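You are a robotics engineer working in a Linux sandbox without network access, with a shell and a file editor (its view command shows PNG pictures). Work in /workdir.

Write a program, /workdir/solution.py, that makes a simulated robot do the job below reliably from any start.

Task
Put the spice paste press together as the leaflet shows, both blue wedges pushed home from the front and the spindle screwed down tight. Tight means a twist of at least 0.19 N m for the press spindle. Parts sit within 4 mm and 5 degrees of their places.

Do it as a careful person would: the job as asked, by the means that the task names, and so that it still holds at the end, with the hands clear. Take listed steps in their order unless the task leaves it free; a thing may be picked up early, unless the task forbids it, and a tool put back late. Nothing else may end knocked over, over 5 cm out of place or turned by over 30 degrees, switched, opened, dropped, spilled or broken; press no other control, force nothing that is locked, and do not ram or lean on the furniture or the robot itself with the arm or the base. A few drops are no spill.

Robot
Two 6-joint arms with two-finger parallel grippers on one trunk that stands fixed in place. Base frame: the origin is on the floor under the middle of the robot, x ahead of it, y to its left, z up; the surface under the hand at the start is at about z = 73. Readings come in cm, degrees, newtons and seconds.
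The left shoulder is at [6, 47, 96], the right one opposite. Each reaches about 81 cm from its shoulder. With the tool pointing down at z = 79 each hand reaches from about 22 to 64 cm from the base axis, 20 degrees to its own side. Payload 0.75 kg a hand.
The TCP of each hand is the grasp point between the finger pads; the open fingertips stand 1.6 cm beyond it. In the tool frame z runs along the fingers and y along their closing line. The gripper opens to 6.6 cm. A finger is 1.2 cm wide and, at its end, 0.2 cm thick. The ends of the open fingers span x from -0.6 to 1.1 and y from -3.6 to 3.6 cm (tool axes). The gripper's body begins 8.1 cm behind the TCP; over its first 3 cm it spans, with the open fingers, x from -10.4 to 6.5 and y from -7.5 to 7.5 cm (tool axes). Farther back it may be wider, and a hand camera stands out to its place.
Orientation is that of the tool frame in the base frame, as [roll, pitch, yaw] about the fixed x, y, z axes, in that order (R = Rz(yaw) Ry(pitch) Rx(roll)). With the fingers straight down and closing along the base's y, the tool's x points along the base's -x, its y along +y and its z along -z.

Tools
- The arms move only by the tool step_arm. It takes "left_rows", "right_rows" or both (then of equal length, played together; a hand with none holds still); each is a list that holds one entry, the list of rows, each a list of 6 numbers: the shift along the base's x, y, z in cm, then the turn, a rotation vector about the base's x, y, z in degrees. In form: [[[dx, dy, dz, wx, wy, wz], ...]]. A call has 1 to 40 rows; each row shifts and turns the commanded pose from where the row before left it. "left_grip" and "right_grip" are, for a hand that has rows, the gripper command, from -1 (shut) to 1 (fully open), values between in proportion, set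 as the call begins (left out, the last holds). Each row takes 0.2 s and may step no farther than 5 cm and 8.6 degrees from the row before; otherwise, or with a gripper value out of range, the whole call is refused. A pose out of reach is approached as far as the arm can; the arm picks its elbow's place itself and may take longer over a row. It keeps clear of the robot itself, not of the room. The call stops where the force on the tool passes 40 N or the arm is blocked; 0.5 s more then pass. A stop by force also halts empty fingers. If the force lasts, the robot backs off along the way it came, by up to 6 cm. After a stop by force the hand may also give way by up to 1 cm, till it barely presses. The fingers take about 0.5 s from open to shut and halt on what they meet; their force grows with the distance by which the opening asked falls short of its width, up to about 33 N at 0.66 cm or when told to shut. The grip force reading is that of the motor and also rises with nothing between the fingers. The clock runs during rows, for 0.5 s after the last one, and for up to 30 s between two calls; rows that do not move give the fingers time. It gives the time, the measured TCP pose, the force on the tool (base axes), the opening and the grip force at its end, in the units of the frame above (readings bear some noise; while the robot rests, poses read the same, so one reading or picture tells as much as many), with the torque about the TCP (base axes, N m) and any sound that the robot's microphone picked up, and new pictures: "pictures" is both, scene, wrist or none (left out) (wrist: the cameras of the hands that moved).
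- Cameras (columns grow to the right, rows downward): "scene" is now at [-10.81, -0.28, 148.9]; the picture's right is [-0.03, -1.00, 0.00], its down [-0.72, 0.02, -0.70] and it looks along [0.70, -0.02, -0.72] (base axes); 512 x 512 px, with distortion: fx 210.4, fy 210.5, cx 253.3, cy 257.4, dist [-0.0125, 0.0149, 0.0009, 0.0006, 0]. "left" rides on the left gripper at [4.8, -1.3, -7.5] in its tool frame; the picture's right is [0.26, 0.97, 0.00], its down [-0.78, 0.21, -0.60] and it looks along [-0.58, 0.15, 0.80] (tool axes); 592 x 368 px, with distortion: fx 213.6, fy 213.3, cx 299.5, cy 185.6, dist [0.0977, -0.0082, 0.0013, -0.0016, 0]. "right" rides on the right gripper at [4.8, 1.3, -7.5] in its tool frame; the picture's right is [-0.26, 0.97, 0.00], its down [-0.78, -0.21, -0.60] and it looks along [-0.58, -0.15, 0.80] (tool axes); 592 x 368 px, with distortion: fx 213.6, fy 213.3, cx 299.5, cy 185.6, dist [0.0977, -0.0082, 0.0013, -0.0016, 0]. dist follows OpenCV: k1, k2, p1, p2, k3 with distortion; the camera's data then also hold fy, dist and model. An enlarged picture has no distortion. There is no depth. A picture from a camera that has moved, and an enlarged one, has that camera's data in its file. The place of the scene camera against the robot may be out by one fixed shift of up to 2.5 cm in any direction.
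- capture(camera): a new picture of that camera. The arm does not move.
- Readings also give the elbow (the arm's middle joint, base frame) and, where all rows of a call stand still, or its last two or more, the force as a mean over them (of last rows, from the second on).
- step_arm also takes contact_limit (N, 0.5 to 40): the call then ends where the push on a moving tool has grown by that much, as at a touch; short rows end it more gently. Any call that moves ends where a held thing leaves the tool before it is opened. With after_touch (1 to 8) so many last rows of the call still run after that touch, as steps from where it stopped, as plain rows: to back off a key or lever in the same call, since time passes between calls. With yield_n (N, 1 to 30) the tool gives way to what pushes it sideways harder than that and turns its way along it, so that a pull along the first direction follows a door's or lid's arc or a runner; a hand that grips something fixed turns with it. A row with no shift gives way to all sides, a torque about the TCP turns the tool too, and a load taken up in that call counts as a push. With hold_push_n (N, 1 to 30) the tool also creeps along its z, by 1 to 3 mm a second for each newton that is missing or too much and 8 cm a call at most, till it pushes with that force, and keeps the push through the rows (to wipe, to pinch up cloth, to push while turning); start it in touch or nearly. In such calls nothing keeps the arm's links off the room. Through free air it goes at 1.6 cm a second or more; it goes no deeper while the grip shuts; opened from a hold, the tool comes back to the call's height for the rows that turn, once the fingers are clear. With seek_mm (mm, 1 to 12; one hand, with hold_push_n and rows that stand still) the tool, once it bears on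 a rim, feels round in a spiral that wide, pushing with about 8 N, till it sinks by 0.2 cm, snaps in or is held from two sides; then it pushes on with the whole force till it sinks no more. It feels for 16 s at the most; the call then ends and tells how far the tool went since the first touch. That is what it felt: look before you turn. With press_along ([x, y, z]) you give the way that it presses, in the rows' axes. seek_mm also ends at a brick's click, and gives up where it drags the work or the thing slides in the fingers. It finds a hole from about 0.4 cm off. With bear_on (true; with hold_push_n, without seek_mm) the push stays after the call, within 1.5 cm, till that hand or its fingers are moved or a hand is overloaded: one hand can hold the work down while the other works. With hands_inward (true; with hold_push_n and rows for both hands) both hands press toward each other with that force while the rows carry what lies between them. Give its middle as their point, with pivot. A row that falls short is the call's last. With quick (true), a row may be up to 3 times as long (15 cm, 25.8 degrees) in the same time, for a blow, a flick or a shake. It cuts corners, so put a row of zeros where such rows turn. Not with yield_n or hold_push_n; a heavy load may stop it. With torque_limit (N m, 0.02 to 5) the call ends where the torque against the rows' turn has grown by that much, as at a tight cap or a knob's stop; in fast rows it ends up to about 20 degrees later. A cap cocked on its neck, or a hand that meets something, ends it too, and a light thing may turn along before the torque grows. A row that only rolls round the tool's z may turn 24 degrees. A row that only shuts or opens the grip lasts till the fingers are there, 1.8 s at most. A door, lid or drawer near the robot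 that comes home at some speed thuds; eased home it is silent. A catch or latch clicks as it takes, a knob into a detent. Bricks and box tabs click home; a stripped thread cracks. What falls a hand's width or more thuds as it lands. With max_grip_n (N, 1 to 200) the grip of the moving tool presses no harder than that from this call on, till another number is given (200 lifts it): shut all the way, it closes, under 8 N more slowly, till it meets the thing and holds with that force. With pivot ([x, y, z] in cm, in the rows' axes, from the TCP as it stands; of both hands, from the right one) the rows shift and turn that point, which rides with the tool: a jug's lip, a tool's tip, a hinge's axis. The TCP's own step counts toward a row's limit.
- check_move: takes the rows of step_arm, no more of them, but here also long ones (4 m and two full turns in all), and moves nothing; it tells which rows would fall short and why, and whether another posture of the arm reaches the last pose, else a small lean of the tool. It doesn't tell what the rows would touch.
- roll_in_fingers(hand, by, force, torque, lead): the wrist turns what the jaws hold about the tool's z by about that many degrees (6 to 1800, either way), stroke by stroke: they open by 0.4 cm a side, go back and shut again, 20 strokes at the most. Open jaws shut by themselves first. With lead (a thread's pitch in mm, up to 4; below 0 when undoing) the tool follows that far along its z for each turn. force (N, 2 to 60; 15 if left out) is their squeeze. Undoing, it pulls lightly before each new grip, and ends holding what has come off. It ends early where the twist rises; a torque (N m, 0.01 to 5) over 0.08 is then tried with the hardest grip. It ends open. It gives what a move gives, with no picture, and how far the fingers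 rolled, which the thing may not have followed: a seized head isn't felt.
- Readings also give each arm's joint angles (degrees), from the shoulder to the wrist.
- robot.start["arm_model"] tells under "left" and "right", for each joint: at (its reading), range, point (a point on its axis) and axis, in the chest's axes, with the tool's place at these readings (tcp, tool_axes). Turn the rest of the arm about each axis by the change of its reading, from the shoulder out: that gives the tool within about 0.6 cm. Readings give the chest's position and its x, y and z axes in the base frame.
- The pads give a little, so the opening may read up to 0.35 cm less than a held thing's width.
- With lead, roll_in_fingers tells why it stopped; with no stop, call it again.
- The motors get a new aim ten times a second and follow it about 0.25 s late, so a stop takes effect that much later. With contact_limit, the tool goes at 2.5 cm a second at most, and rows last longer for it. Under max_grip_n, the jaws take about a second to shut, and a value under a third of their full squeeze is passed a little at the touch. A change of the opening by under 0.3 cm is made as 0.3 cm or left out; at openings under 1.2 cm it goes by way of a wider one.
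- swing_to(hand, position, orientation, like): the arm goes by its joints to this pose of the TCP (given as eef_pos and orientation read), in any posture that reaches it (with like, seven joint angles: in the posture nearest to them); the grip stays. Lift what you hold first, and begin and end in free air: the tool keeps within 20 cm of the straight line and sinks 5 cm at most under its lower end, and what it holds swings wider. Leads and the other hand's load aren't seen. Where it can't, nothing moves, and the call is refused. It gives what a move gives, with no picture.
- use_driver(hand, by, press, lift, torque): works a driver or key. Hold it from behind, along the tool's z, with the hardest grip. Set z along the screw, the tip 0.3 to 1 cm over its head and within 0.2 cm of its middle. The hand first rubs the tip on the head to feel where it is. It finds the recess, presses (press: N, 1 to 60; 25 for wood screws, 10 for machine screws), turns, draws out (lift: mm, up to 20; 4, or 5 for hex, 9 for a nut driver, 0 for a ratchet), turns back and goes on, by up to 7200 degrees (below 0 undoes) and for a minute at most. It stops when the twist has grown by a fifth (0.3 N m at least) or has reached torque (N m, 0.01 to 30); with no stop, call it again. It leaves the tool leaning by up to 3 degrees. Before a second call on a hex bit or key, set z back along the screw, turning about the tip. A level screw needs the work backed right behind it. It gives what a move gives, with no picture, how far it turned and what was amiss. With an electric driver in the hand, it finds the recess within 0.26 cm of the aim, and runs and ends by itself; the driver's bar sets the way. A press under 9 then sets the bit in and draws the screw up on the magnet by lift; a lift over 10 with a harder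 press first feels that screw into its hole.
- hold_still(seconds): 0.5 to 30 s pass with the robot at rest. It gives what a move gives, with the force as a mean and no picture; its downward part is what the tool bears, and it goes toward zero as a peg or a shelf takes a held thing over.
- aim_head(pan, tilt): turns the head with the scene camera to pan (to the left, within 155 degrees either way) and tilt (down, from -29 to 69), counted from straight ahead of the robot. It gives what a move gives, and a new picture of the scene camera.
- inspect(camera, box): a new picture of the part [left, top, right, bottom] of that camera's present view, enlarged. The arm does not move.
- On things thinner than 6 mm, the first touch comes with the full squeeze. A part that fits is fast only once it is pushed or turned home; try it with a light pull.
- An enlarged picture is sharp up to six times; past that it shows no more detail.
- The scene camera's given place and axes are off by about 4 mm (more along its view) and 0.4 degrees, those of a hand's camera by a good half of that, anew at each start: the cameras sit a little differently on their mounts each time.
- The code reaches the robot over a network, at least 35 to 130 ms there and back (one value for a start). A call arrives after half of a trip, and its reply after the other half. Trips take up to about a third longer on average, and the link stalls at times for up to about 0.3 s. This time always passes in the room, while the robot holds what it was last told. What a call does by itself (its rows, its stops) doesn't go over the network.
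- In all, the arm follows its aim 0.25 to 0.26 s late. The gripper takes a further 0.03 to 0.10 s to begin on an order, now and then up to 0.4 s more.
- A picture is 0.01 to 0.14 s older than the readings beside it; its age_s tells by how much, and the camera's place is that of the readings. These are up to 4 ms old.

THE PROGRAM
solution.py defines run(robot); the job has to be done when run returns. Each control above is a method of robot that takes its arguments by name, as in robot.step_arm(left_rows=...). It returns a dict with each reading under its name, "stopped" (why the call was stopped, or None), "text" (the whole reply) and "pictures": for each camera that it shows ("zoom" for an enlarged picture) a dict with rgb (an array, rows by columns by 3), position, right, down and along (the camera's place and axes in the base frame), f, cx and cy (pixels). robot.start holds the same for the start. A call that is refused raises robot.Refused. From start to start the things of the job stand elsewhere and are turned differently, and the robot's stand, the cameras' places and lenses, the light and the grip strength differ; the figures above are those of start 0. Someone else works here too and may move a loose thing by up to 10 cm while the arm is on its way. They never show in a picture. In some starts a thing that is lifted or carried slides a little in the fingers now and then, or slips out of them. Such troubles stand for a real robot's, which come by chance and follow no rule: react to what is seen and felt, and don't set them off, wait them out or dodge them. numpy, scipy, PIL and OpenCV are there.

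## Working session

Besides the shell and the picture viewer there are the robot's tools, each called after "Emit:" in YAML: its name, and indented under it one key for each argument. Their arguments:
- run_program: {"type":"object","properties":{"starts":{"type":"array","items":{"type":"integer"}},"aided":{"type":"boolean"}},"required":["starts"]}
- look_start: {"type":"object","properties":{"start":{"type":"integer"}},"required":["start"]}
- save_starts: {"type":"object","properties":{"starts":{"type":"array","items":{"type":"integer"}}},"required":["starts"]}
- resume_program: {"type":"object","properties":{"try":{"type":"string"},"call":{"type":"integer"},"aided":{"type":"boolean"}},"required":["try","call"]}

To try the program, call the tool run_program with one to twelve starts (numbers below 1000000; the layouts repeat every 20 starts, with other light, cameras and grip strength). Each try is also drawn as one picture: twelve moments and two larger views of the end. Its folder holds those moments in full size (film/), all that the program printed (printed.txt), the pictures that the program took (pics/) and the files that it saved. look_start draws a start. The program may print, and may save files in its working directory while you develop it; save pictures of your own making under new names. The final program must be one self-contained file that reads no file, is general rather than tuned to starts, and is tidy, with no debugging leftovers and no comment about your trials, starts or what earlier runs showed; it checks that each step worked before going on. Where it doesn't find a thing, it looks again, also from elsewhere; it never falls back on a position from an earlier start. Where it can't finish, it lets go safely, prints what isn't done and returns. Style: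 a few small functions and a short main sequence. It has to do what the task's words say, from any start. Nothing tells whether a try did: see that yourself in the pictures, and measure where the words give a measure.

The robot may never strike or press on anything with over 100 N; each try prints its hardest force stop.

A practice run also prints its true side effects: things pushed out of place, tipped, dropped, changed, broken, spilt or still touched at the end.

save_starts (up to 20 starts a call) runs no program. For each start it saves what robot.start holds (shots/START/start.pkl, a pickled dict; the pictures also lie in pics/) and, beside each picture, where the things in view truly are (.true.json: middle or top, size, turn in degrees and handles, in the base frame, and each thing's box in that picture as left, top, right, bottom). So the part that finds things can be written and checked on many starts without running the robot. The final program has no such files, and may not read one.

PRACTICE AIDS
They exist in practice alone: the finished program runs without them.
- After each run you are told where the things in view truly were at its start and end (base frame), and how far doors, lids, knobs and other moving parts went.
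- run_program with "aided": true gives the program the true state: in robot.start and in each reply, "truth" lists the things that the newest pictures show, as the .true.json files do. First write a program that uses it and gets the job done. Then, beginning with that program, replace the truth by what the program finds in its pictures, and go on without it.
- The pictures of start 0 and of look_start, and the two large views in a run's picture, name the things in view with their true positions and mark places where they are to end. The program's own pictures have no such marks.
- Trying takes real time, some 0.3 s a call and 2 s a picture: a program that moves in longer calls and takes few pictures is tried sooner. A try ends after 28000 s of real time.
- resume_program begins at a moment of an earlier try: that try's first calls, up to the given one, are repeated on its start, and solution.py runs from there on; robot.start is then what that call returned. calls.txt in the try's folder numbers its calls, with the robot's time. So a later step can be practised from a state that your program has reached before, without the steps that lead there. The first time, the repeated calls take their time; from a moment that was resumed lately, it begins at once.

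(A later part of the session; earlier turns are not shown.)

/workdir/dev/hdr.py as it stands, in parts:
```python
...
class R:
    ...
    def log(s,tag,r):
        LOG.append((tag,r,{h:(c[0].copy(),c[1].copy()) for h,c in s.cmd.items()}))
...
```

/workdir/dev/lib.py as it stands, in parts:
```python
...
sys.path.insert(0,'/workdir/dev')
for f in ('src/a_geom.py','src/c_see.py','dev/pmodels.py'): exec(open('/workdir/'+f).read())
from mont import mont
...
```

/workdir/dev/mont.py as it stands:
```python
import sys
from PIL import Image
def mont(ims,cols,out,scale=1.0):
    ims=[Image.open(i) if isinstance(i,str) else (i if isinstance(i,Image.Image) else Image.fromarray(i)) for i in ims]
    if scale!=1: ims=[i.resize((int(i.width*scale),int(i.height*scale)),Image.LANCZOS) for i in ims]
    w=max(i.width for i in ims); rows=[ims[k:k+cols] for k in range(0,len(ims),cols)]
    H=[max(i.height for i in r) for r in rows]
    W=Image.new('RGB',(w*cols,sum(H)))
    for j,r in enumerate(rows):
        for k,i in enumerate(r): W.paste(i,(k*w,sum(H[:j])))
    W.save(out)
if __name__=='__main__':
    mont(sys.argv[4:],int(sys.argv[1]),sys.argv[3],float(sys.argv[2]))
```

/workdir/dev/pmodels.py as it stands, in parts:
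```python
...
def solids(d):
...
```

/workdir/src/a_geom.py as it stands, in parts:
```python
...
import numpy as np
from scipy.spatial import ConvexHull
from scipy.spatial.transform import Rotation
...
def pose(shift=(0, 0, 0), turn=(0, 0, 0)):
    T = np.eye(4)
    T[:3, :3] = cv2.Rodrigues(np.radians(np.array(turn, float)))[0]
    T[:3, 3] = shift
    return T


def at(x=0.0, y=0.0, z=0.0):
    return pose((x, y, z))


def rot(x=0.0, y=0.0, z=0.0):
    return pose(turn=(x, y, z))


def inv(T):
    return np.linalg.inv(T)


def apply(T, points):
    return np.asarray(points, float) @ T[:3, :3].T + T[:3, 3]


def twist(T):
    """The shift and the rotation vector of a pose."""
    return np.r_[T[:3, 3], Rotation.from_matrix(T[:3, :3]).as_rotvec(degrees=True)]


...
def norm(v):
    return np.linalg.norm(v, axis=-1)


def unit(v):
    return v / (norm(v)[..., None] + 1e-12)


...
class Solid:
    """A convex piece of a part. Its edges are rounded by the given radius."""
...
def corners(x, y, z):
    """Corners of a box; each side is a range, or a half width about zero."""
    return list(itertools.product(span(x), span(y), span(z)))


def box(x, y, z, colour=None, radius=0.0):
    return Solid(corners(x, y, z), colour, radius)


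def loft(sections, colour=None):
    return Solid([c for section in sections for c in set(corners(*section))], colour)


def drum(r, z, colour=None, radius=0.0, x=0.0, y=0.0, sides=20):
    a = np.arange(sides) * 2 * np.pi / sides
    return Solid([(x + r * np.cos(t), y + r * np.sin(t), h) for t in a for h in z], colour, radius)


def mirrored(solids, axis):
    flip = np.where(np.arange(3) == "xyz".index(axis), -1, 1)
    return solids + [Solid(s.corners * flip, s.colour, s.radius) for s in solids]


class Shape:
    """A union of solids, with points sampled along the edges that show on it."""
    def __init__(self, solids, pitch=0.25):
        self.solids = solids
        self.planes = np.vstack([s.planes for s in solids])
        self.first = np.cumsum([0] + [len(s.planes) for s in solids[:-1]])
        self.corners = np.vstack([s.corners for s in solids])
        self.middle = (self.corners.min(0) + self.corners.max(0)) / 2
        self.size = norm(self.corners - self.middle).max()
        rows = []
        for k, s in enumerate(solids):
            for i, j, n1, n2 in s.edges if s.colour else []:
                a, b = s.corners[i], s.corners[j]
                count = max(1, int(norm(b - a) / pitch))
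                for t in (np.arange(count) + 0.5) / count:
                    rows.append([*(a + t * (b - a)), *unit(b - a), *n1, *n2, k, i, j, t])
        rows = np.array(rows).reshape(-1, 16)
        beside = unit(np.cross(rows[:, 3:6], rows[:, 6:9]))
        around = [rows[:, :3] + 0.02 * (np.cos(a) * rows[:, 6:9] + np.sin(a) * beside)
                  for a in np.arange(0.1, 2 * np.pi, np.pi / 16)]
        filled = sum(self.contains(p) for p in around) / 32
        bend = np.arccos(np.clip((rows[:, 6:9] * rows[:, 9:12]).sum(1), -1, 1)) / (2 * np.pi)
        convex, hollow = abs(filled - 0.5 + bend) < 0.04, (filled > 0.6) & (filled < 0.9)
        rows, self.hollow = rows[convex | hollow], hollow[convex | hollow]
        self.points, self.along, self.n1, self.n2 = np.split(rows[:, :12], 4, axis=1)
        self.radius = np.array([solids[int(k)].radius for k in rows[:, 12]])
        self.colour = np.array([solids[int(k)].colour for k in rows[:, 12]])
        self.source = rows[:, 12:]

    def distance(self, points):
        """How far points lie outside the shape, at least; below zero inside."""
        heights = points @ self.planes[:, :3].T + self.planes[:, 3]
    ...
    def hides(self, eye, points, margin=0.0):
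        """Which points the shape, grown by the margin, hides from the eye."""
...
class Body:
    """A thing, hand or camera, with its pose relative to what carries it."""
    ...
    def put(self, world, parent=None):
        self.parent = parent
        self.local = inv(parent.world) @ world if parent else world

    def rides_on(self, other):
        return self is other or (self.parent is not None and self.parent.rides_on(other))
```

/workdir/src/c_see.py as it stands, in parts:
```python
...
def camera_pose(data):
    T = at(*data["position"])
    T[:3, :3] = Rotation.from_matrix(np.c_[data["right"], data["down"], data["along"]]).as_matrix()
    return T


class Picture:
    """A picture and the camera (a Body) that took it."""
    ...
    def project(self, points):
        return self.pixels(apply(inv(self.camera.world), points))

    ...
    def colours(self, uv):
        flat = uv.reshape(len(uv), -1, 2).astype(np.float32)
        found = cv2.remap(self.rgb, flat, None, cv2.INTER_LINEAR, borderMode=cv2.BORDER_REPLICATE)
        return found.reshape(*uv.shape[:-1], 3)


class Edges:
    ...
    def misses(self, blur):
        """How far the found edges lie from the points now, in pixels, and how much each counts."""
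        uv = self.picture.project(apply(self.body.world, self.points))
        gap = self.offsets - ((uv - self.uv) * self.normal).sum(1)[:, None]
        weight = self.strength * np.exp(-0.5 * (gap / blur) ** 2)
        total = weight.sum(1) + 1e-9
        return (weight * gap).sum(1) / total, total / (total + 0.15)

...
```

View /tmp/o.png

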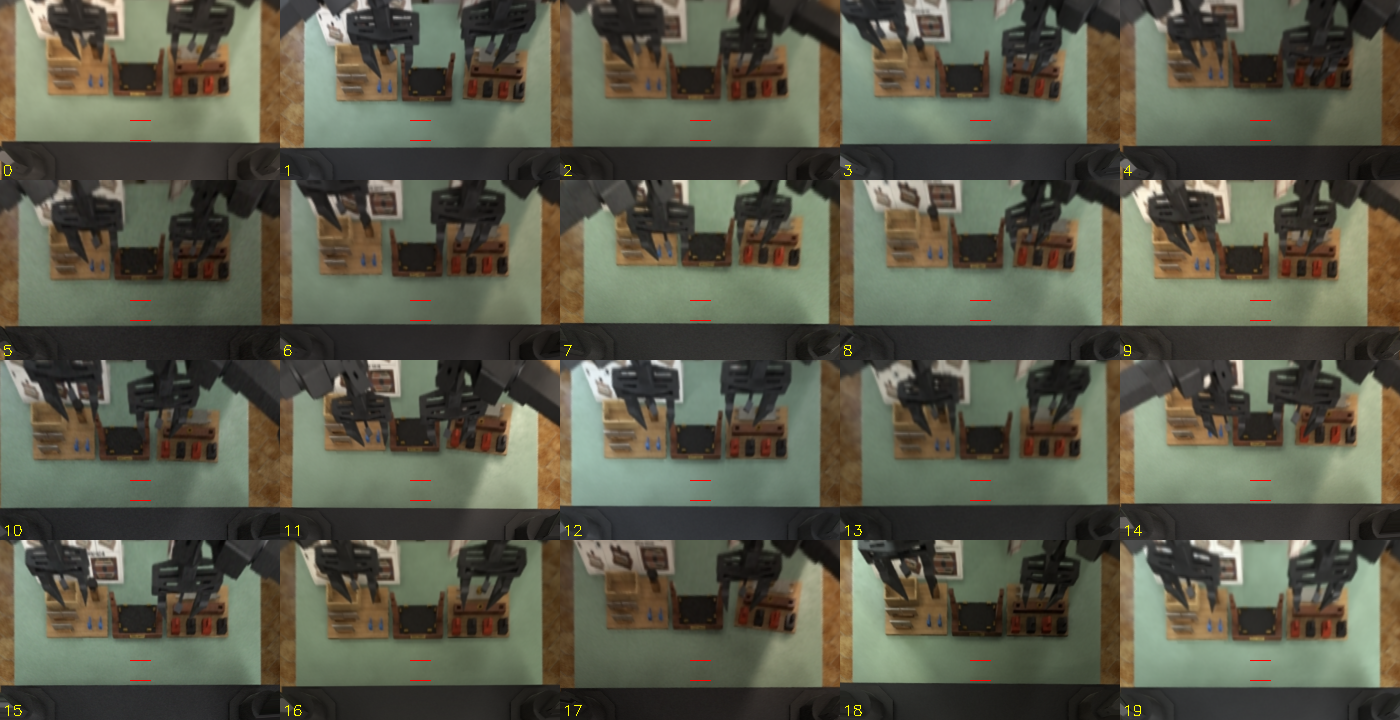

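```bash
cd /workdir && python3 - <<'E'
s=open('src/a_geom.py').read()
s=s.replace('''def loft(sections, colour=None):
    return Solid([c for section in sections for c in set(corners(*section))], colour)
''','''def loft(sections, colour=None):
    """The hull of level rectangles, each given by its two sides and its height."""
    return Solid([c for x, y, z in sections for c in corners(x, y, [z])], colour)
''')
s=s.replace('''        rows = []
        for k, s in enumerate(solids):
            for i, j, n1, n2 in s.edges if s.colour else []:
''','''        rows = []
        for k, s in enumerate(solids):
            for i, j, n1, n2 in s.edges:
''')
s=s.replace('''        self.source = rows[:, 12:]
''','''        self.source = rows[:, 12:]
        samples = np.vstack([self.corners, self.points])
        self.probes = samples[np.unique(samples // 0.6, axis=0, return_index=True)[1]]
''')
open('src/a_geom.py','w').write(s)
E
cat > src/b_models.py <<'E'


# ---------------------------------------------------------------- the press and the hands
# Each part is drawn as it sits in the press: x to the back, y to the left, origin under its middle.

def base_shape():
    def cleat(x, y):
        return loft([(x, y, 3.4), (x, y, 3.95), (np.add(x, (0.2, -0.2)), np.add(y, (0.2, -0.2)), 4.43)], "brass")

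    post = [box(1.3, (8.9, 11.1), (3.1, 11.2), "mahogany", 0.1),
            box(0.8, (9.1, 10.9), (11.2, 13.12), "mahogany"),
            box(0.8, (9.1, 9.55), (13.12, 14.02), "mahogany"),
            box(0.8, (10.45, 10.9), (13.12, 14.02), "mahogany"),
            loft([(0.8, (9.1, 10.9), 14.02), (0.8, (9.1, 10.9), 14.7), (0.53, (9.33, 10.67), 15.4)], "mahogany")]
    cleats = mirrored([cleat((5.3, 6.08), (4.53, 6.5)), cleat((2.73, 4.7), (7.6, 8.38))], "x")
    return Shape([box(7, 12, (0, 3.1), "mahogany", 0.3), box(6.6, 8.7, (3.1, 3.4), "black")]
                 + mirrored(post + cleats, "y"))


def frame_shape():
    sections = ((0.26, 0), (0.26, 3.13), (0.35, 3.4))
    cheeks = [loft([((4.4, 4.8), (slot, 7.1), z) for slot, z in sections], "pine"),
              loft([((slot, 4.4), (6.7, 7.1), z) for slot, z in sections], "pine")]
    return Shape(mirrored([box((4.8, 5.2), 7.5, (0, 3.4), "pine")], "x")
                 + mirrored([box(4.8, (7.1, 7.5), (0, 3.4), "pine")] + mirrored(cheeks, "x"), "y"))


def long_shape():
    return Shape(mirrored([box(0.2, (0.26, 7.05), (0, 3.4), "steel")], "y") + [box(0.2, 0.26, (0, 1.7), "steel")])


def short_shape():
    return Shape(mirrored([box((0.26, 4.75), 0.2, (0, 3.4), "steel")], "x") + [box(0.26, 0.2, (1.7, 3.4), "steel")])


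def block_shape(colour):
    return Shape([box(2.0, 3.15, (0, 2.18), colour), box(0.6, 1.6, (2.18, 4.58), colour, 0.12)])


def plate_shape():
    prongs = mirrored(mirrored([box((1.43, 2.4), (8.75, 10.8), (0, 0.7), "steel")], "x"), "y")
    return Shape([box(3.3, 8.75, (0, 0.7), "steel"), drum(1.3, (0.7, 2.28), "brass")] + prongs)


def beam_shape():
    end = [box(2, (10.98, 12.2), (0, 1.98), "mahogany")] + mirrored([box((0.89, 2), (9.01, 10.98), (0, 1.98), "mahogany")], "x")
    return Shape([box(2, 9.01, (0, 1.98), "mahogany"), drum(1.3, (1.98, 2.3), "brass")] + mirrored(end, "y"))


def wedge_shape():
    shaft = [c for x, y in ((-0.9, 0.35), (2.15, 0.35), (2.9, 0.18)) for c in corners([x], y, (0, 0.7))]
    return Shape([box((-2.9, -0.9), 0.7, (0, 1.9), "blue", 0.1), Solid(shaft, "blue")])


def spindle_shape():
    lobes = [drum(0.78, (4.6, 6.2), "black", 0.15, 1.63 * np.sin(a), 1.63 * np.cos(a), 12)
             for a in np.arange(6) * np.pi / 3]
    return Shape([drum(2.08, (4.6, 6.2), "black", 0.15, sides=24), drum(0.55, (0, 3), "steel"),
                  drum(1.1, (3, 3.4), "steel"), drum(0.55, (3.4, 4.6), "steel")] + lobes)


def finger_shape(side):
    sections = (((-0.3, 1.05), 0.15, 1.6), ((-1.9, 2.8), 2.3, -3.8), ((-2.1, 3.1), 2.5, -4.8), ((-1.6, 2.6), 2.5, -7))
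    return Shape([loft([(x, (0, side * thick), z) for x, thick, z in sections])])


def hand_shape(camera_y):
    """The gripper without its fingers: rail, motor, wrist, camera and the housing opposite the camera."""
    return Shape([box((-2, 2.4), 7.3, (-9.6, -7)), box((-3.8, 2), 2.4, (-14, -8.8)), box(3.2, 3.2, (-23, -14)),
                  box((4.1, 6.4), (camera_y - 1.1, camera_y + 1.1), (-9.3, -7.1)),
                  box((-11.5, -3.8), 2.4, (-14, -9.6))], pitch=0.6)
E
cat > /tmp/an.py <<'E'
import sys,pickle,time
for f in ('src/a_geom.py','src/b_models.py','src/c_see.py'): exec(open('/workdir/'+f).read())
np.set_printoptions(precision=2,suppress=True,linewidth=170)
t=time.time()
S=dict(base=base_shape(),frame=frame_shape(),long=long_shape(),short=short_shape(),red=block_shape('red'),black=block_shape('black'),plate=plate_shape(),beam=beam_shape(),wedge=wedge_shape(),spindle=spindle_shape(),hand=hand_shape(1.3),finger=finger_shape(1))
print(time.time()-t,{k:(len(s.points),len(s.probes),len(s.planes)) for k,s in S.items()})
V=pickle.load(open('runs/004_start3/views.pkl','rb'))
print(type(V),V.keys() if isinstance(V,dict) else len(V))
for v in (V.values() if isinstance(V,dict) else V):
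    p=v['pictures'] if 'pictures' in v else {'x':v}
    for k,d in p.items(): print(k,{a:(b if a!='rgb' else b.shape) for a,b in d.items()})
E
python3 /tmp/an.py
```

```text
0.302370548248291 {'base': (2460, 832, 160), 'frame': (1080, 392, 80), 'long': (312, 124, 18), 'short': (232, 88, 18), 'red': (296, 120, 12), 'black': (296, 120, 12), 'plate': (712, 276, 52), 'beam': (704, 284, 64), 'wedge': (153, 58, 14), 'spindle': (748, 188, 176), 'hand': (450, 459, 30), 'finger': (284, 106, 12)}
<class 'list'> 5
scene {'position': array([-10.83,  -0.  , 148.87]), 'right': array([-0., -1.,  0.]), 'down': array([-0.72,  0.  , -0.69]), 'along': array([ 0.69, -0.  , -0.72]), 'f': 241.2, 'cx': 253.3, 'cy': 257.4, 'fy': 241.3, 'dist': array([-0.01,  0.01,  0.  ,  0.  ,  0.  ]), 'model': 'radial', 'age_s': 0.039, 'rgb': (512, 512, 3)}
zoom {'position': array([-10.83,  -0.  , 148.87]), 'right': array([-0., -1.,  0.]), 'down': array([-0.72,  0.  , -0.69]), 'along': array([ 0.69, -0.  , -0.72]), 'f': 1228.1, 'cx': 691.9, 'cy': 518.7, 'age_s': 0.046, 'rgb': (512, 512, 3)}
zoom {'position': array([-10.83,  -0.  , 148.87]), 'right': array([-0., -1.,  0.]), 'down': array([-0.72,  0.  , -0.69]), 'along': array([ 0.69, -0.  , -0.72]), 'f': 1469.2, 'cx': 367.5, 'cy': 203.4, 'age_s': 0.029, 'rgb': (512, 512, 3)}
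zoom {'position': array([-10.83,  -0.  , 148.87]), 'right': array([-0., -1.,  0.]), 'down': array([-0.72,  0.  , -0.69]), 'along': array([ 0.69, -0.  , -0.72]), 'f': 1365.4, 'cx': 762.9, 'cy': 241.7, 'age_s': 0.046, 'rgb': (512, 512, 3)}
zoom {'position': array([-10.83,  -0.  , 148.87]), 'right': array([-0., -1.,  0.]), 'down': array([-0.72,  0.  , -0.69]), 'along': array([ 0.69, -0.  , -0.72]), 'f': 1369.0, 'cx': -106.2, 'cy': 230.2, 'age_s': 0.03, 'rgb': (512, 512, 3)}
```

```bash
cd /workdir && cat > dev/lib.py <<'E'
import sys,pickle,json,time,glob,os
sys.path.insert(0,'/workdir/dev')
for f in sorted(glob.glob('/workdir/src/*.py')): exec(compile(open(f).read(),f,'exec'))
from mont import mont
np.set_printoptions(precision=2,suppress=True,linewidth=170)
exec(open('/workdir/dev/draw.py').read())
E
cat > dev/draw.py <<'E'
def draw(pic,edges,scale=2,rgb=None,gamma=0.8):
    im=(np.clip((pic.rgb if rgb is None else rgb)/255.,0,1)**gamma*255).astype(np.uint8)
    im=cv2.resize(im,None,fx=scale,fy=scale,interpolation=cv2.INTER_CUBIC)
    for e in edges:
        if e.picture is not pic or not len(e.points): continue
        uv=pic.project(apply(e.body.world,e.points))
        w=e.misses(0.8)[1] if hasattr(e,'offsets') else np.ones(len(uv))
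        for p,k in zip((uv+0.5)*scale-0.5,w):
            cv2.circle(im,(int(p[0]*8),int(p[1]*8)),7,(0,255,0) if k>0.5 else (255,0,255),-1,cv2.LINE_AA,3)
    return im
NAMES={'paste press base':('base',90),'mould frame':('frame',90),'long divider':('long',90),'short divider':('short',0),'red press block':('red',90),'black press block':('black',90),'pressure plate':('plate',90),'press beam':('beam',90),'locking wedge':('wedge',90),'press spindle':('spindle',90),'parts board':('board',90)}
E
cat > /tmp/an.py <<'E'
exec(open('dev/lib.py').read())
S=dict(base=base_shape(),frame=frame_shape(),long=long_shape(),short=short_shape(),red=block_shape('red'),black=block_shape('black'),plate=plate_shape(),beam=beam_shape(),wedge=wedge_shape(),spindle=spindle_shape(),board=Shape([box(12.5,15,(0,.8),'oak')]))
def stitch(tiles):
    f=min(t['f'] for t in tiles)
    lo=np.min([-np.array([t['cx'],t['cy']])/t['f'] for t in tiles],0); hi=np.max([(np.array(t['rgb'].shape[1::-1])-1-[t['cx'],t['cy']])/t['f'] for t in tiles],0)
    c=-lo*f; size=((hi-lo)*f).astype(int); rgb=np.zeros((size[1],size[0],3),np.uint8)
    for t in tiles:
        k=f/t['f']
        cv2.warpAffine(t['rgb'],np.c_[np.eye(2)*k,c-k*np.array([t['cx'],t['cy']])],tuple(size),rgb,borderMode=cv2.BORDER_TRANSPARENT)
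    return {**tiles[0],'rgb':rgb,'f':f,'cx':c[0],'cy':c[1]}
st={};data=[]
for s in range(10):
    V=pickle.load(open(f'runs/004_start{s}/views.pkl','rb'))
    d=stitch([v['pictures']['zoom'] for v in V[2:]]); cam=Body('cam',None,camera_pose(d)); p=Picture(d,cam)
    B=[Body(NAMES[t['name']][0],S[NAMES[t['name']][0]],pose((*t['centre'][:2],t['foot_top_z'][0]),(0,0,t['yaw']+NAMES[t['name']][1]))) for t in V[0]['truth'] if t['name'] in NAMES]
    E,_=fit([p],B,{cam:[2,2,2,.5,.5,.5]},blurs=(12,8,4,2,1.2,.8))
    data.append((d,V[0]['pictures']['scene'],[(b.name,b.local) for b in B],cam.local))
    w=Picture(V[0]['pictures']['scene'],cam)
    g=np.array([[x,y,73] for x in range(28,42,2) for y in range(-30,31,4)])
    tab=np.median(w.colours(w.project(g)),0)
    print(s,tab,twist(inv(camera_pose(d))@cam.local),{e.body.name:round(e.misses(.8)[1].mean(),2) for e in E})
    for e in E:
        c=p.colours(e.uv-2.5*e.normal)
        for col in set(e.body.shape.colour[e.index]):
            m=(e.body.shape.colour[e.index]==col)&e.outline
            l=np.log((c[m]+12)/(tab+12)); st.setdefault((e.body.name,col),[]).append(np.c_[l[:,0]-l[:,1],l[:,2]-l[:,1],l.mean(1)])
pickle.dump(data,open('/tmp/survey.pkl','wb'))
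for k,v in st.items():
    m=np.array([np.median(x,0) for x in v if len(x)]); a=np.vstack(v)
    print(k,'med',np.median(m,0),'between',m.std(0),'within',1.48*np.median(abs(a-np.median(a,0)),0))
cv2.imwrite('/tmp/o.png',draw(p,E,1)[:,:,::-1])
E
python3 /tmp/an.py
```

```text
0 [136.4  146.94 116.44] [-0.45  1.19 -1.04 -0.04 -0.22 -0.19] {'base': np.float64(0.75), 'frame': np.float64(0.74), 'long': np.float64(0.74), 'short': np.float64(0.71), 'red': np.float64(0.73), 'black': np.float64(0.73), 'plate': np.float64(0.66), 'beam': np.float64(0.83), 'wedge': np.float64(0.79), 'spindle': np.float64(0.64)}
1 [110.77 130.6  113.92] [ 0.35  0.14  1.54  0.39 -0.39  0.25] {'base': np.float64(0.74), 'frame': np.float64(0.75), 'long': np.float64(0.71), 'short': np.float64(0.71), 'red': np.float64(0.71), 'black': np.float64(0.68), 'plate': np.float64(0.59), 'beam': np.float64(0.79), 'wedge': np.float64(0.81), 'spindle': np.float64(0.63)}
2 [104.91 116.84  95.59] [-0.09  0.06  1.1  -0.1   0.05 -0.1 ] {'base': np.float64(0.69), 'frame': np.float64(0.72), 'long': np.float64(0.72), 'short': np.float64(0.65), 'red': np.float64(0.73), 'black': np.float64(0.75), 'plate': np.float64(0.61), 'beam': np.float64(0.81), 'wedge': np.float64(0.72), 'spindle': np.float64(0.63)}
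3 [111.89 130.59 112.86] [-0.15  0.68 -0.46 -0.07  0.41 -0.07] {'base': np.float64(0.73), 'frame': np.float64(0.71), 'long': np.float64(0.71), 'short': np.float64(0.66), 'red': np.float64(0.73), 'black': np.float64(0.73), 'plate': np.float64(0.62), 'beam': np.float64(0.81), 'wedge': np.float64(0.75), 'spindle': np.float64(0.62)}
4 [87.34 97.65 78.83] [-0.26  0.33  0.45 -0.11 -0.35  0.33] {'base': np.float64(0.7), 'frame': np.float64(0.7), 'long': np.float64(0.69), 'short': np.float64(0.71), 'red': np.float64(0.71), 'black': np.float64(0.75), 'plate': np.float64(0.63), 'beam': np.float64(0.83), 'wedge': np.float64(0.81), 'spindle': np.float64(0.62)}
5 [ 91.57 102.54  84.05] [-0.46  0.36 -0.52  0.39 -0.47  0.45] {'base': np.float64(0.73), 'frame': np.float64(0.75), 'long': np.float64(0.76), 'short': np.float64(0.73), 'red': np.float64(0.73), 'black': np.float64(0.68), 'plate': np.float64(0.65), 'beam': np.float64(0.84), 'wedge': np.float64(0.81), 'spindle': np.float64(0.65)}
6 [101.92 114.47  95.67] [-1.05  1.01  1.08 -0.24  0.25 -0.19] {'base': np.float64(0.73), 'frame': np.float64(0.72), 'long': np.float64(0.69), 'short': np.float64(0.71), 'red': np.float64(0.8), 'black': np.float64(0.75), 'plate': np.float64(0.73), 'beam': np.float64(0.83), 'wedge': np.float64(0.82), 'spindle': np.float64(0.63)}
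7 [123.81 143.02 115.45] [-0.08  1.23 -0.28  0.11 -0.14 -0.14] {'base': np.float64(0.74), 'frame': np.float64(0.75), 'long': np.float64(0.67), 'short': np.float64(0.66), 'red': np.float64(0.77), 'black': np.float64(0.77), 'plate': np.float64(0.66), 'beam': np.float64(0.8), 'wedge': np.float64(0.79), 'spindle': np.float64(0.66)}
8 [112.07 129.9  108.79] [-0.96  1.    1.29  0.25  0.01  0.01] {'base': np.float64(0.74), 'frame': np.float64(0.73), 'long': np.float64(0.66), 'short': np.float64(0.68), 'red': np.float64(0.78), 'black': np.float64(0.69), 'plate': np.float64(0.65), 'beam': np.float64(0.84), 'wedge': np.float64(0.78), 'spindle': np.float64(0.63)}
9 [136.19 148.37 117.75] [ 0.9   0.3   0.54  0.06 -0.15 -0.07] {'base': np.float64(0.74), 'frame': np.float64(0.72), 'long': np.float64(0.75), 'short': np.float64(0.72), 'red': np.float64(0.78), 'black': np.float64(0.74), 'plate': np.float64(0.7), 'beam': np.float64(0.83), 'wedge': np.float64(0.84), 'spindle': np.float64(0.61)}
('base', np.str_('brass')) med [ 0.38 -0.54 -0.62] between [0.01 0.02 0.09] within [0.03 0.07 0.26]
('base', np.str_('black')) med [ 0.19  0.07 -1.15] between [0.01 0.01 0.05] within [0.05 0.03 0.13]
('base', np.str_('mahogany')) med [ 0.43 -0.08 -0.74] between [0.02 0.01 0.06] within [0.12 0.06 0.18]
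('frame', np.str_('pine')) med [ 0.32 -0.2  -0.04] between [0.01 0.01 0.08] within [0.04 0.03 0.36]
('long', np.str_('steel')) med [ 0.29 -0.07 -0.25] between [0.01 0.01 0.07] within [0.17 0.24 0.36]
('short', np.str_('steel')) med [ 0.29 -0.07 -0.23] between [0.01 0.01 0.07] within [0.2  0.26 0.3 ]
('red', np.str_('red')) med [ 0.89 -0.17 -0.77] between [0.02 0.02 0.09] within [0.09 0.06 0.23]
('black', np.str_('black')) med [ 0.24  0.03 -1.15] between [0.02 0.02 0.11] within [0.06 0.08 0.25]
('plate', np.str_('steel')) med [ 0.21  0.02 -0.27] between [0.02 0.03 0.11] within [0.09 0.08 0.28]
('plate', np.str_('brass')) med [ 0.37 -0.52 -0.6 ] between [0.01 0.02 0.09] within [0.02 0.05 0.11]
('beam', np.str_('brass')) med [ 0.39 -0.6  -0.55] between [0.01 0.01 0.08] within [0.01 0.03 0.08]
('beam', np.str_('mahogany')) med [ 0.52 -0.14 -0.72] between [0.01 0.02 0.08] within [0.03 0.05 0.34]
('wedge', np.str_('blue')) med [-0.14  0.51 -0.28] between [0.01 0.01 0.07] within [0.07 0.03 0.17]
('spindle', np.str_('steel')) med [ 0.44 -0.29 -0.74] between [0.01 0.02 0.07] within [0.05 0.08 0.31]
('spindle', np.str_('black')) med [ 0.18  0.05 -0.91] between [0.01 0.01 0.08] within [0.05 0.06 0.17]
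```

View /tmp/o.png

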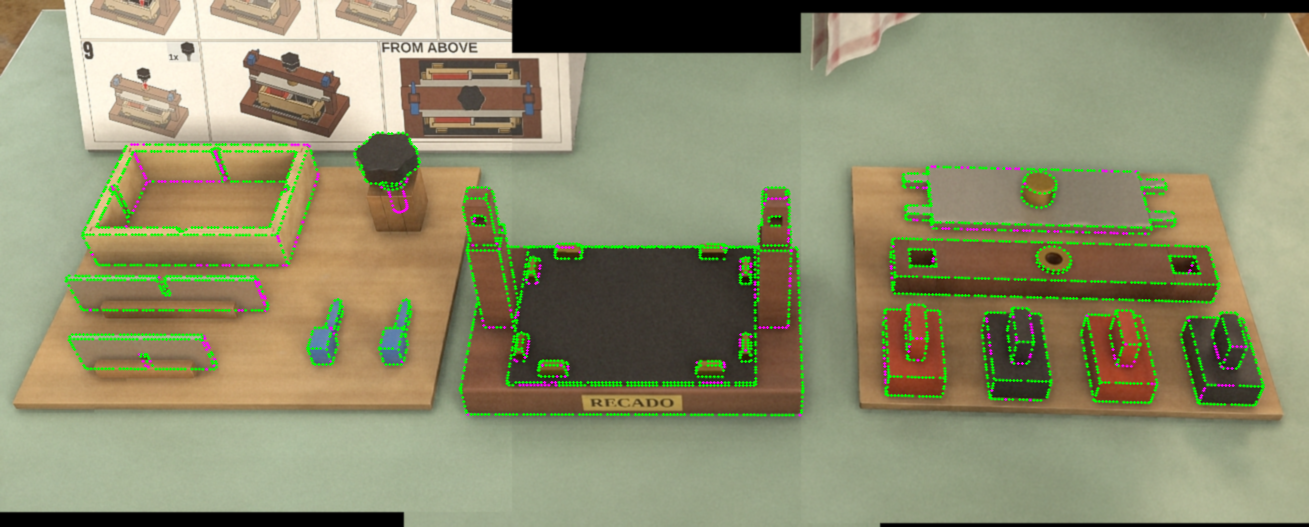

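```bash
cd /workdir && cat > src/c_see.py <<'E'


# ---------------------------------------------------------------- pictures and edge fitting

# Logarithms of red to green, blue to green and brightness, each against the table top's.
COLOURS = {"table": (0, 0, 0), "oak": (0.42, -0.31, -0.2), "pine": (0.32, -0.2, 0), "steel": (0.22, 0, -0.25),
           "brass": (0.38, -0.55, -0.6), "mahogany": (0.48, -0.12, -0.73), "black": (0.2, 0.05, -1.1),
           "red": (0.89, -0.17, -0.77), "blue": (-0.14, 0.51, -0.28)}


def camera_pose(data):
    T = at(*data["position"])
    T[:3, :3] = Rotation.from_matrix(np.c_[data["right"], data["down"], data["along"]]).as_matrix()
    return T


def stitched(tiles):
    """One picture out of several enlargements from the same camera pose."""
    f = min(t["f"] for t in tiles)
    centres = np.array([(t["cx"], t["cy"]) for t in tiles]) * [[f / t["f"]] for t in tiles]
    sizes = np.array([t["rgb"].shape[1::-1] for t in tiles]) * [[f / t["f"]] for t in tiles]
    centre = centres.max(0)
    size = (centre - centres + sizes).max(0).astype(int)
    rgb = np.zeros((size[1], size[0], 3), np.uint8)
    for t, own in zip(tiles, centres):
        cv2.warpAffine(t["rgb"], np.c_[np.eye(2) * f / t["f"], centre - own], size.tolist(), rgb,
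                       borderMode=cv2.BORDER_TRANSPARENT)
    return {**tiles[0], "rgb": rgb, "f": f, "cx": centre[0], "cy": centre[1]}


def edge_strength(slope, brightness):
    return np.clip((slope / (brightness + 40) - 0.04) / 0.16, 0, 1)


def widened(image, reach):
    disc = cv2.getStructuringElement(cv2.MORPH_ELLIPSE, (2 * reach + 1,) * 2)
    return cv2.GaussianBlur(cv2.dilate(image, disc), (0, 0), 0.5 * reach)


class Picture:
    """A picture and the camera (a Body) that took it."""

    def __init__(self, data, camera):
        self.camera = camera
        self.rgb = cv2.GaussianBlur(data["rgb"].astype(np.float32), (0, 0), 0.7)
        self.focus = np.array([data["f"], data.get("fy", data["f"])])
        self.centre = np.array([data["cx"], data["cy"]])
        self.dist = data.get("dist", np.zeros(5))
        self.extent = np.array(self.rgb.shape[1::-1])

    def pixels(self, points):
        """Pixels of points that are given in the camera's frame."""
        xy = points[..., :2] / np.maximum(points[..., 2:], 0.5)
        if np.any(self.dist):
            k1, k2, p1, p2, _ = self.dist
            x, y, r2 = xy[..., 0], xy[..., 1], np.minimum((xy ** 2).sum(-1), 4)
            radial = 1 + k1 * r2 + k2 * r2 ** 2
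            xy = np.stack([x * radial + 2 * p1 * x * y + p2 * (r2 + 2 * x * x),
                           y * radial + 2 * p2 * x * y + p1 * (r2 + 2 * y * y)], -1)
        return xy * self.focus + self.centre

    def project(self, points):
        return self.pixels(apply(inv(self.camera.world), points))

    def shows(self, uv, border=3):
        return ((uv > border) & (uv < self.extent - 1 - border)).all(-1)

    def colours(self, uv):
        flat = uv.reshape(len(uv), -1, 2).astype(np.float32)
        found = cv2.remap(self.rgb, flat, None, cv2.INTER_LINEAR, borderMode=cv2.BORDER_REPLICATE)
        return found.reshape(*uv.shape[:-1], 3)

    def colour_map(self, name, table_colour):
        """How well each pixel fits the named colour, from 0 to 1."""
        r, g, b = np.moveaxis(np.log((self.rgb + 12) / (np.float32(table_colour) + 12)), 2, 0)
        gaps = (np.stack([r - g, b - g, (r + g + b) / 3], -1) - COLOURS[name]) / (0.09, 0.08, 0.45)
        return np.exp(-0.5 * (gaps ** 2).sum(-1)).astype(np.float32)

    def edge_maps(self, reach):
        """For each of six directions, how clear an edge across it lies within reach of each pixel."""
        gx, gy = (cv2.Sobel(self.rgb, -1, *order, scale=0.25) for order in ((1, 0), (0, 1)))
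        slopes = np.float32([norm(np.cos(a) * gx + np.sin(a) * gy) for a in np.arange(6) * np.pi / 6])
        steepest = slopes.max(0) + 1e-6
        strength = edge_strength(steepest, self.rgb.mean(2))
        maps = np.array([widened(strength * (slope / steepest) ** 6, reach) for slope in slopes])
        return maps - 0.6 * maps.mean(0)

    def rate(self, maps, uv, normals):
        """How well each row of edge points lies on the edge maps."""
        direction = np.round(np.arctan2(normals[:, 1], normals[:, 0]) * 6 / np.pi).astype(int) % 6
        u, v = np.moveaxis(np.clip(uv + 0.5, 0, self.extent - 1).astype(np.int32), -1, 0)
        return (maps[direction, v, u] * self.shows(uv)).mean(-1)


class Edges:
    """The edge points of a body that a picture should show, and the edges found beside them."""

    def __init__(self, picture, body, others=(), spacing=4.0):
        self.picture, self.body = picture, body
        shape, to_camera = body.shape, inv(picture.camera.world) @ body.world
        eye = inv(to_camera)[:3, 3]
        view = unit(eye - shape.points)
        facing = np.stack([(view * shape.n1).sum(1), (view * shape.n2).sum(1)])
        outline = (facing.prod(0) < 0) & ~shape.hollow
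        sharp = ((shape.n1 * shape.n2).sum(1) < 0.85) & (shape.radius < 0.13)
        crease = sharp & np.where(shape.hollow, facing.max(0) > 0.1, facing.min(0) > 0.05)
        seen = apply(to_camera, shape.points)
        index = np.flatnonzero((outline | crease) & (seen[:, 2] > 3) & picture.shows(picture.pixels(seen)))
        probes = apply(body.world, shape.points[index] + 0.05 * view[index])
        for other in {body, *others} if len(index) else ():
            back = inv(other.world)
            margin = -0.02 if other is body else other.margin
            shown = ~other.shape.hides(apply(back, picture.camera.world[:3, 3]), apply(back, probes), margin)
            index, probes = index[shown], probes[shown]
        inward = -(shape.n1 + shape.n2)[index]
        out = unit(np.cross(shape.along[index], view[index]))
        out *= np.where((out * inward).sum(1) > 0, -1, 1)[:, None]
        depth = inward / (1 + (shape.n1 * shape.n2).sum(1))[index, None]
        rounding = np.where(outline[index, None], depth + out, 0) * shape.radius[index, None]
        points = shape.points[index] + rounding
        uv, ahead, outside = (picture.pixels(apply(to_camera, points + d))
                              for d in (0, 0.01 * shape.along[index], 0.01 * out))
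        normal = unit(ahead - uv) @ [[0, 1], [-1, 0]]
        normal *= np.sign((normal * (outside - uv)).sum(1))[:, None]
        keep = np.unique(np.c_[uv // spacing, shape.source[index, :3]], axis=0, return_index=True)[1]
        keep = keep[norm(ahead - uv)[keep] > 0.002 * picture.focus[0] / seen[index[keep], 2]]
        self.index, self.points, self.uv, self.normal = index[keep], points[keep], uv[keep], normal[keep]
        self.outline = outline[self.index]

    def search(self, width):
        """Finds the colour edges along each point's normal, with their strengths."""
        s = np.arange(-int(width) - 3, int(width) + 4.0)
        tangent = self.normal @ [[0, 1], [-1, 0]]
        line = self.uv[:, None] + s[:, None] * self.normal[:, None]
        profile = sum(self.picture.colours(line + k * tangent[:, None]) for k in (-2, -1, 0, 1, 2)) / 5
        slope = norm(profile[:, 2:] - profile[:, :-2])
        before, here, after = slope[:, :-2], slope[:, 1:-1], slope[:, 2:]
        peak = (here > before) & (here >= after) & self.picture.shows(line[:, 2:-2], 1)
        self.offsets = s[2:-2] + np.where(peak, 0.5 * (after - before) / (2 * here - before - after + 1e-6), 0)
        self.strength = peak * edge_strength(here, profile[:, 2:-2].mean(2))

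    def misses(self, blur):
        """How far the found edges lie from the points now, in pixels, and how much each counts."""
        uv = self.picture.project(apply(self.body.world, self.points))
        gap = self.offsets - ((uv - self.uv) * self.normal).sum(1)[:, None]
        weight = self.strength * np.exp(-0.5 * (gap / blur) ** 2)
        total = weight.sum(1) + 1e-9
        return (weight * gap).sum(1) / total, total / (total + 0.15)

    def slopes(self, frames):
        """How the points move along their normals for each cm and degree of each frame's own twist."""
        world = apply(self.body.world, self.points)
        uv = self.picture.project(world)
        grad = np.stack([((self.picture.project(world + 0.01 * axis) - uv) * self.normal).sum(1) / 0.01
                         for axis in np.eye(3)], 1)
        columns = np.zeros((len(world), len(frames), 6))
        for k, frame in enumerate(frames):
            sign = self.body.rides_on(frame) - self.picture.camera.rides_on(frame)
            if sign:
                own = sign * grad @ frame.world[:3, :3]
                columns[:, k] = np.c_[own, np.radians(np.cross(apply(inv(frame.world), world), own))]
        return columns.reshape(len(world), -1)


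def spread(*sigmas):
    """The covariance of a twist whose six numbers vary independently."""
    return np.diag(np.maximum(sigmas, 1e-4) ** 2)


def fit(pictures, bodies, free, others=(), blurs=(4.0, 2.0, 1.2, 0.8), expected=None):
    """Moves the free frames, each within its covariance about its expected pose, until the bodies'
    edges lie on those in the pictures. Gives the edges and the covariances that remain."""
    expected = {frame: frame.local for frame in free} | (expected or {})
    prior = block_diag(*(np.linalg.inv(cov) for cov in free.values()))
    for blur in blurs:
        found = [Edges(p, b, [*bodies, *others]) for p in pictures for b in bodies]
        found = [e for e in found if len(e.points)]
        for e in found:
            e.search(3 * blur)
            e.jacobian = e.slopes(free)
        for _ in range(5):
            A = prior
            b = -prior @ np.concatenate([twist(inv(expected[frame]) @ frame.local) for frame in free])
            for e in found:
                miss, weight = e.misses(blur)
                weighted = e.jacobian.T * weight / (1.5 * blur) ** 2
                A, b = A + weighted @ e.jacobian, b + weighted @ miss
            for frame, change in zip(free, np.linalg.solve(A, b).reshape(-1, 6)):
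                frame.local = frame.local @ pose(change[:3], change[3:])
    cov = np.linalg.inv(A)
    return found, {frame: cov[6 * k:6 * k + 6, 6 * k:6 * k + 6] for k, frame in enumerate(free)}


def agreement(found, bodies=None):
    """The share of the bodies' edge points that lie on an edge in the pictures; few points count less."""
    weights = [e.misses(0.8)[1] for e in found if bodies is None or e.body in bodies]
    return sum(w.sum() for w in weights) / (sum(map(len, weights)) + 6)
E
sed -i 's/^from scipy.spatial import ConvexHull/from scipy.linalg import block_diag\nfrom scipy.spatial import ConvexHull/' src/a_geom.py
cat > /tmp/an.py <<'E'
exec(open('dev/lib.py').read())
S=dict(board=Shape([box(12.5,15,(0,.8),'oak')]),base=base_shape(),frame=frame_shape(),beam=beam_shape(),plate=plate_shape(),red=block_shape('red'),black=block_shape('black'),wedge=wedge_shape(),spindle=spindle_shape(),long=long_shape(),short=short_shape())
def likely_poses(picture,maps,body,rests,places,yaws,count):
    rated=[]
    to_camera=inv(picture.camera.world)
    tiles=np.unique(places[:,:2]//36,axis=0,return_inverse=True)[1].ravel()
    for k,rest,yaw in itertools.product(range(tiles.max()+1),rests,yaws):
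        near=places[tiles==k]
        body.put(at(*near.mean(0))@rot(z=yaw)@rest)
        e=Edges(picture,body)
        if len(e.points)<10: continue
        few=slice(None,None,len(e.points)//70+1)
        pts=apply(to_camera@rot(z=yaw)@rest,e.points[few])
        score=picture.rate(maps,picture.pixels(np.float32(pts)+np.float32(near@to_camera[:3,:3].T)[:,None]),e.normal[few])
        rated+=[(score[i],near[i],rot(z=yaw)@rest) for i in np.argsort(-score)[:10]]
    rated.sort(key=lambda r:-r[0])
    out=[]
    for s,p,T in rated:
        if all(norm(p-o[1][:3,3])>1.5 for o in out): out.append((s,at(*p)@T))
        if len(out)==count: break
    return out
data=pickle.load(open('/tmp/survey.pkl','rb'))
for s,(d,wide,truth,camT) in enumerate(data[:int(sys.argv[1])]):
    cam=Body('cam',None,camera_pose(d)); p=Picture(d,cam); w=Picture(wide,cam)
    tab=np.median(w.colours(w.project(np.array([[x,y,73] for x in range(28,42,2) for y in range(-30,31,4)]))),0)
    t=time.time(); em=p.edge_maps(5)
    places=np.array([[x,y,73.6] for x in np.arange(38,80,.8) for y in np.arange(-50,50,.8)])
    line=''
    for n,sh in S.items():
        col=sh.solids[0].colour
        maps=em*(0.3+0.7*widened(p.colour_map(col,tab),7))
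        b=Body(n,sh)
        H=likely_poses(p,maps,b,[at(z=1.2 if n=='spindle' else 0)],places,range(0,360 if n=='wedge' else 60 if n=='spindle' else 180,10),4)
        line+=f' {n}:'
        for sc,T in H:
            ok=any(m==n and norm((inv(camT)@W)[:3,3]-(inv(cam.local)@T)[:3,3])<2.2 for m,W in truth)
            b.put(T); E,_=fit([p],[b],{b:spread(1,1,.7,0,0,8)},blurs=(6,3,1.5,.8))
            line+=f" {'*' if ok else ''}{sc*100:.0f}/{agreement(E)*100:.0f}"
    print(s,line,round(time.time()-t,1),flush=True)
E
python3 /tmp/an.py 4
```

```text
0  board: 46/69 38/63 36/74 35/36 base: *40/74 28/28 *27/53 *26/28 frame: *49/73 *39/73 38/30 *35/73 beam: *51/83 41/42 *40/83 40/39 plate: *45/67 36/42 35/43 35/42 red: *45/72 *45/76 *33/76 *29/64 black: *47/72 *46/70 34/48 34/53 wedge: *56/75 *50/73 *40/36 *37/40 spindle: 34/33 *32/61 29/47 29/42 long: *52/73 49/33 48/37 48/31 short: 53/32 53/43 52/33 51/39 8.9
1  board: 34/66 34/46 33/57 31/49 base: *38/72 *26/24 *25/32 23/30 frame: *46/75 40/26 40/34 37/24 beam: *45/83 40/59 37/56 34/34 plate: 42/26 *42/63 38/26 36/35 red: *43/73 *43/75 *33/46 29/42 black: *41/69 35/45 34/37 31/28 wedge: *52/74 *47/76 37/38 *36/39 spindle: 30/31 *29/62 28/42 27/48 long: *48/73 44/56 43/41 42/26 short: *54/69 50/29 46/63 46/60 9.8
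2  board: 44/68 35/40 34/37 32/63 base: *39/71 *27/46 *24/71 24/33 frame: *50/72 39/72 31/43 30/28 beam: *51/82 41/38 *40/82 40/57 plate: *46/62 37/44 36/40 34/39 red: *49/73 *47/77 35/77 *35/28 black: *47/66 *42/74 36/48 34/43 wedge: *52/73 *52/71 *38/43 37/38 spindle: 33/31 33/27 *31/59 29/41 long: 48/33 48/34 48/38 47/41 short: 54/35 52/29 52/38 51/44 9.6
3  board: 35/59 29/40 26/44 26/39 base: *41/72 25/28 *24/72 *22/20 frame: *48/69 *34/69 *33/34 33/26 beam: *54/83 45/46 *37/56 *36/40 plate: *43/64 36/35 35/39 35/28 red: *51/74 *44/74 *36/56 *31/47 black: *42/72 *42/66 *35/37 *34/25 wedge: *57/76 *50/70 *40/34 36/35 spindle: 35/28 33/29 *32/58 31/25 long: 55/36 54/38 53/42 52/36 short: 58/30 56/48 56/30 55/45 11.1
```

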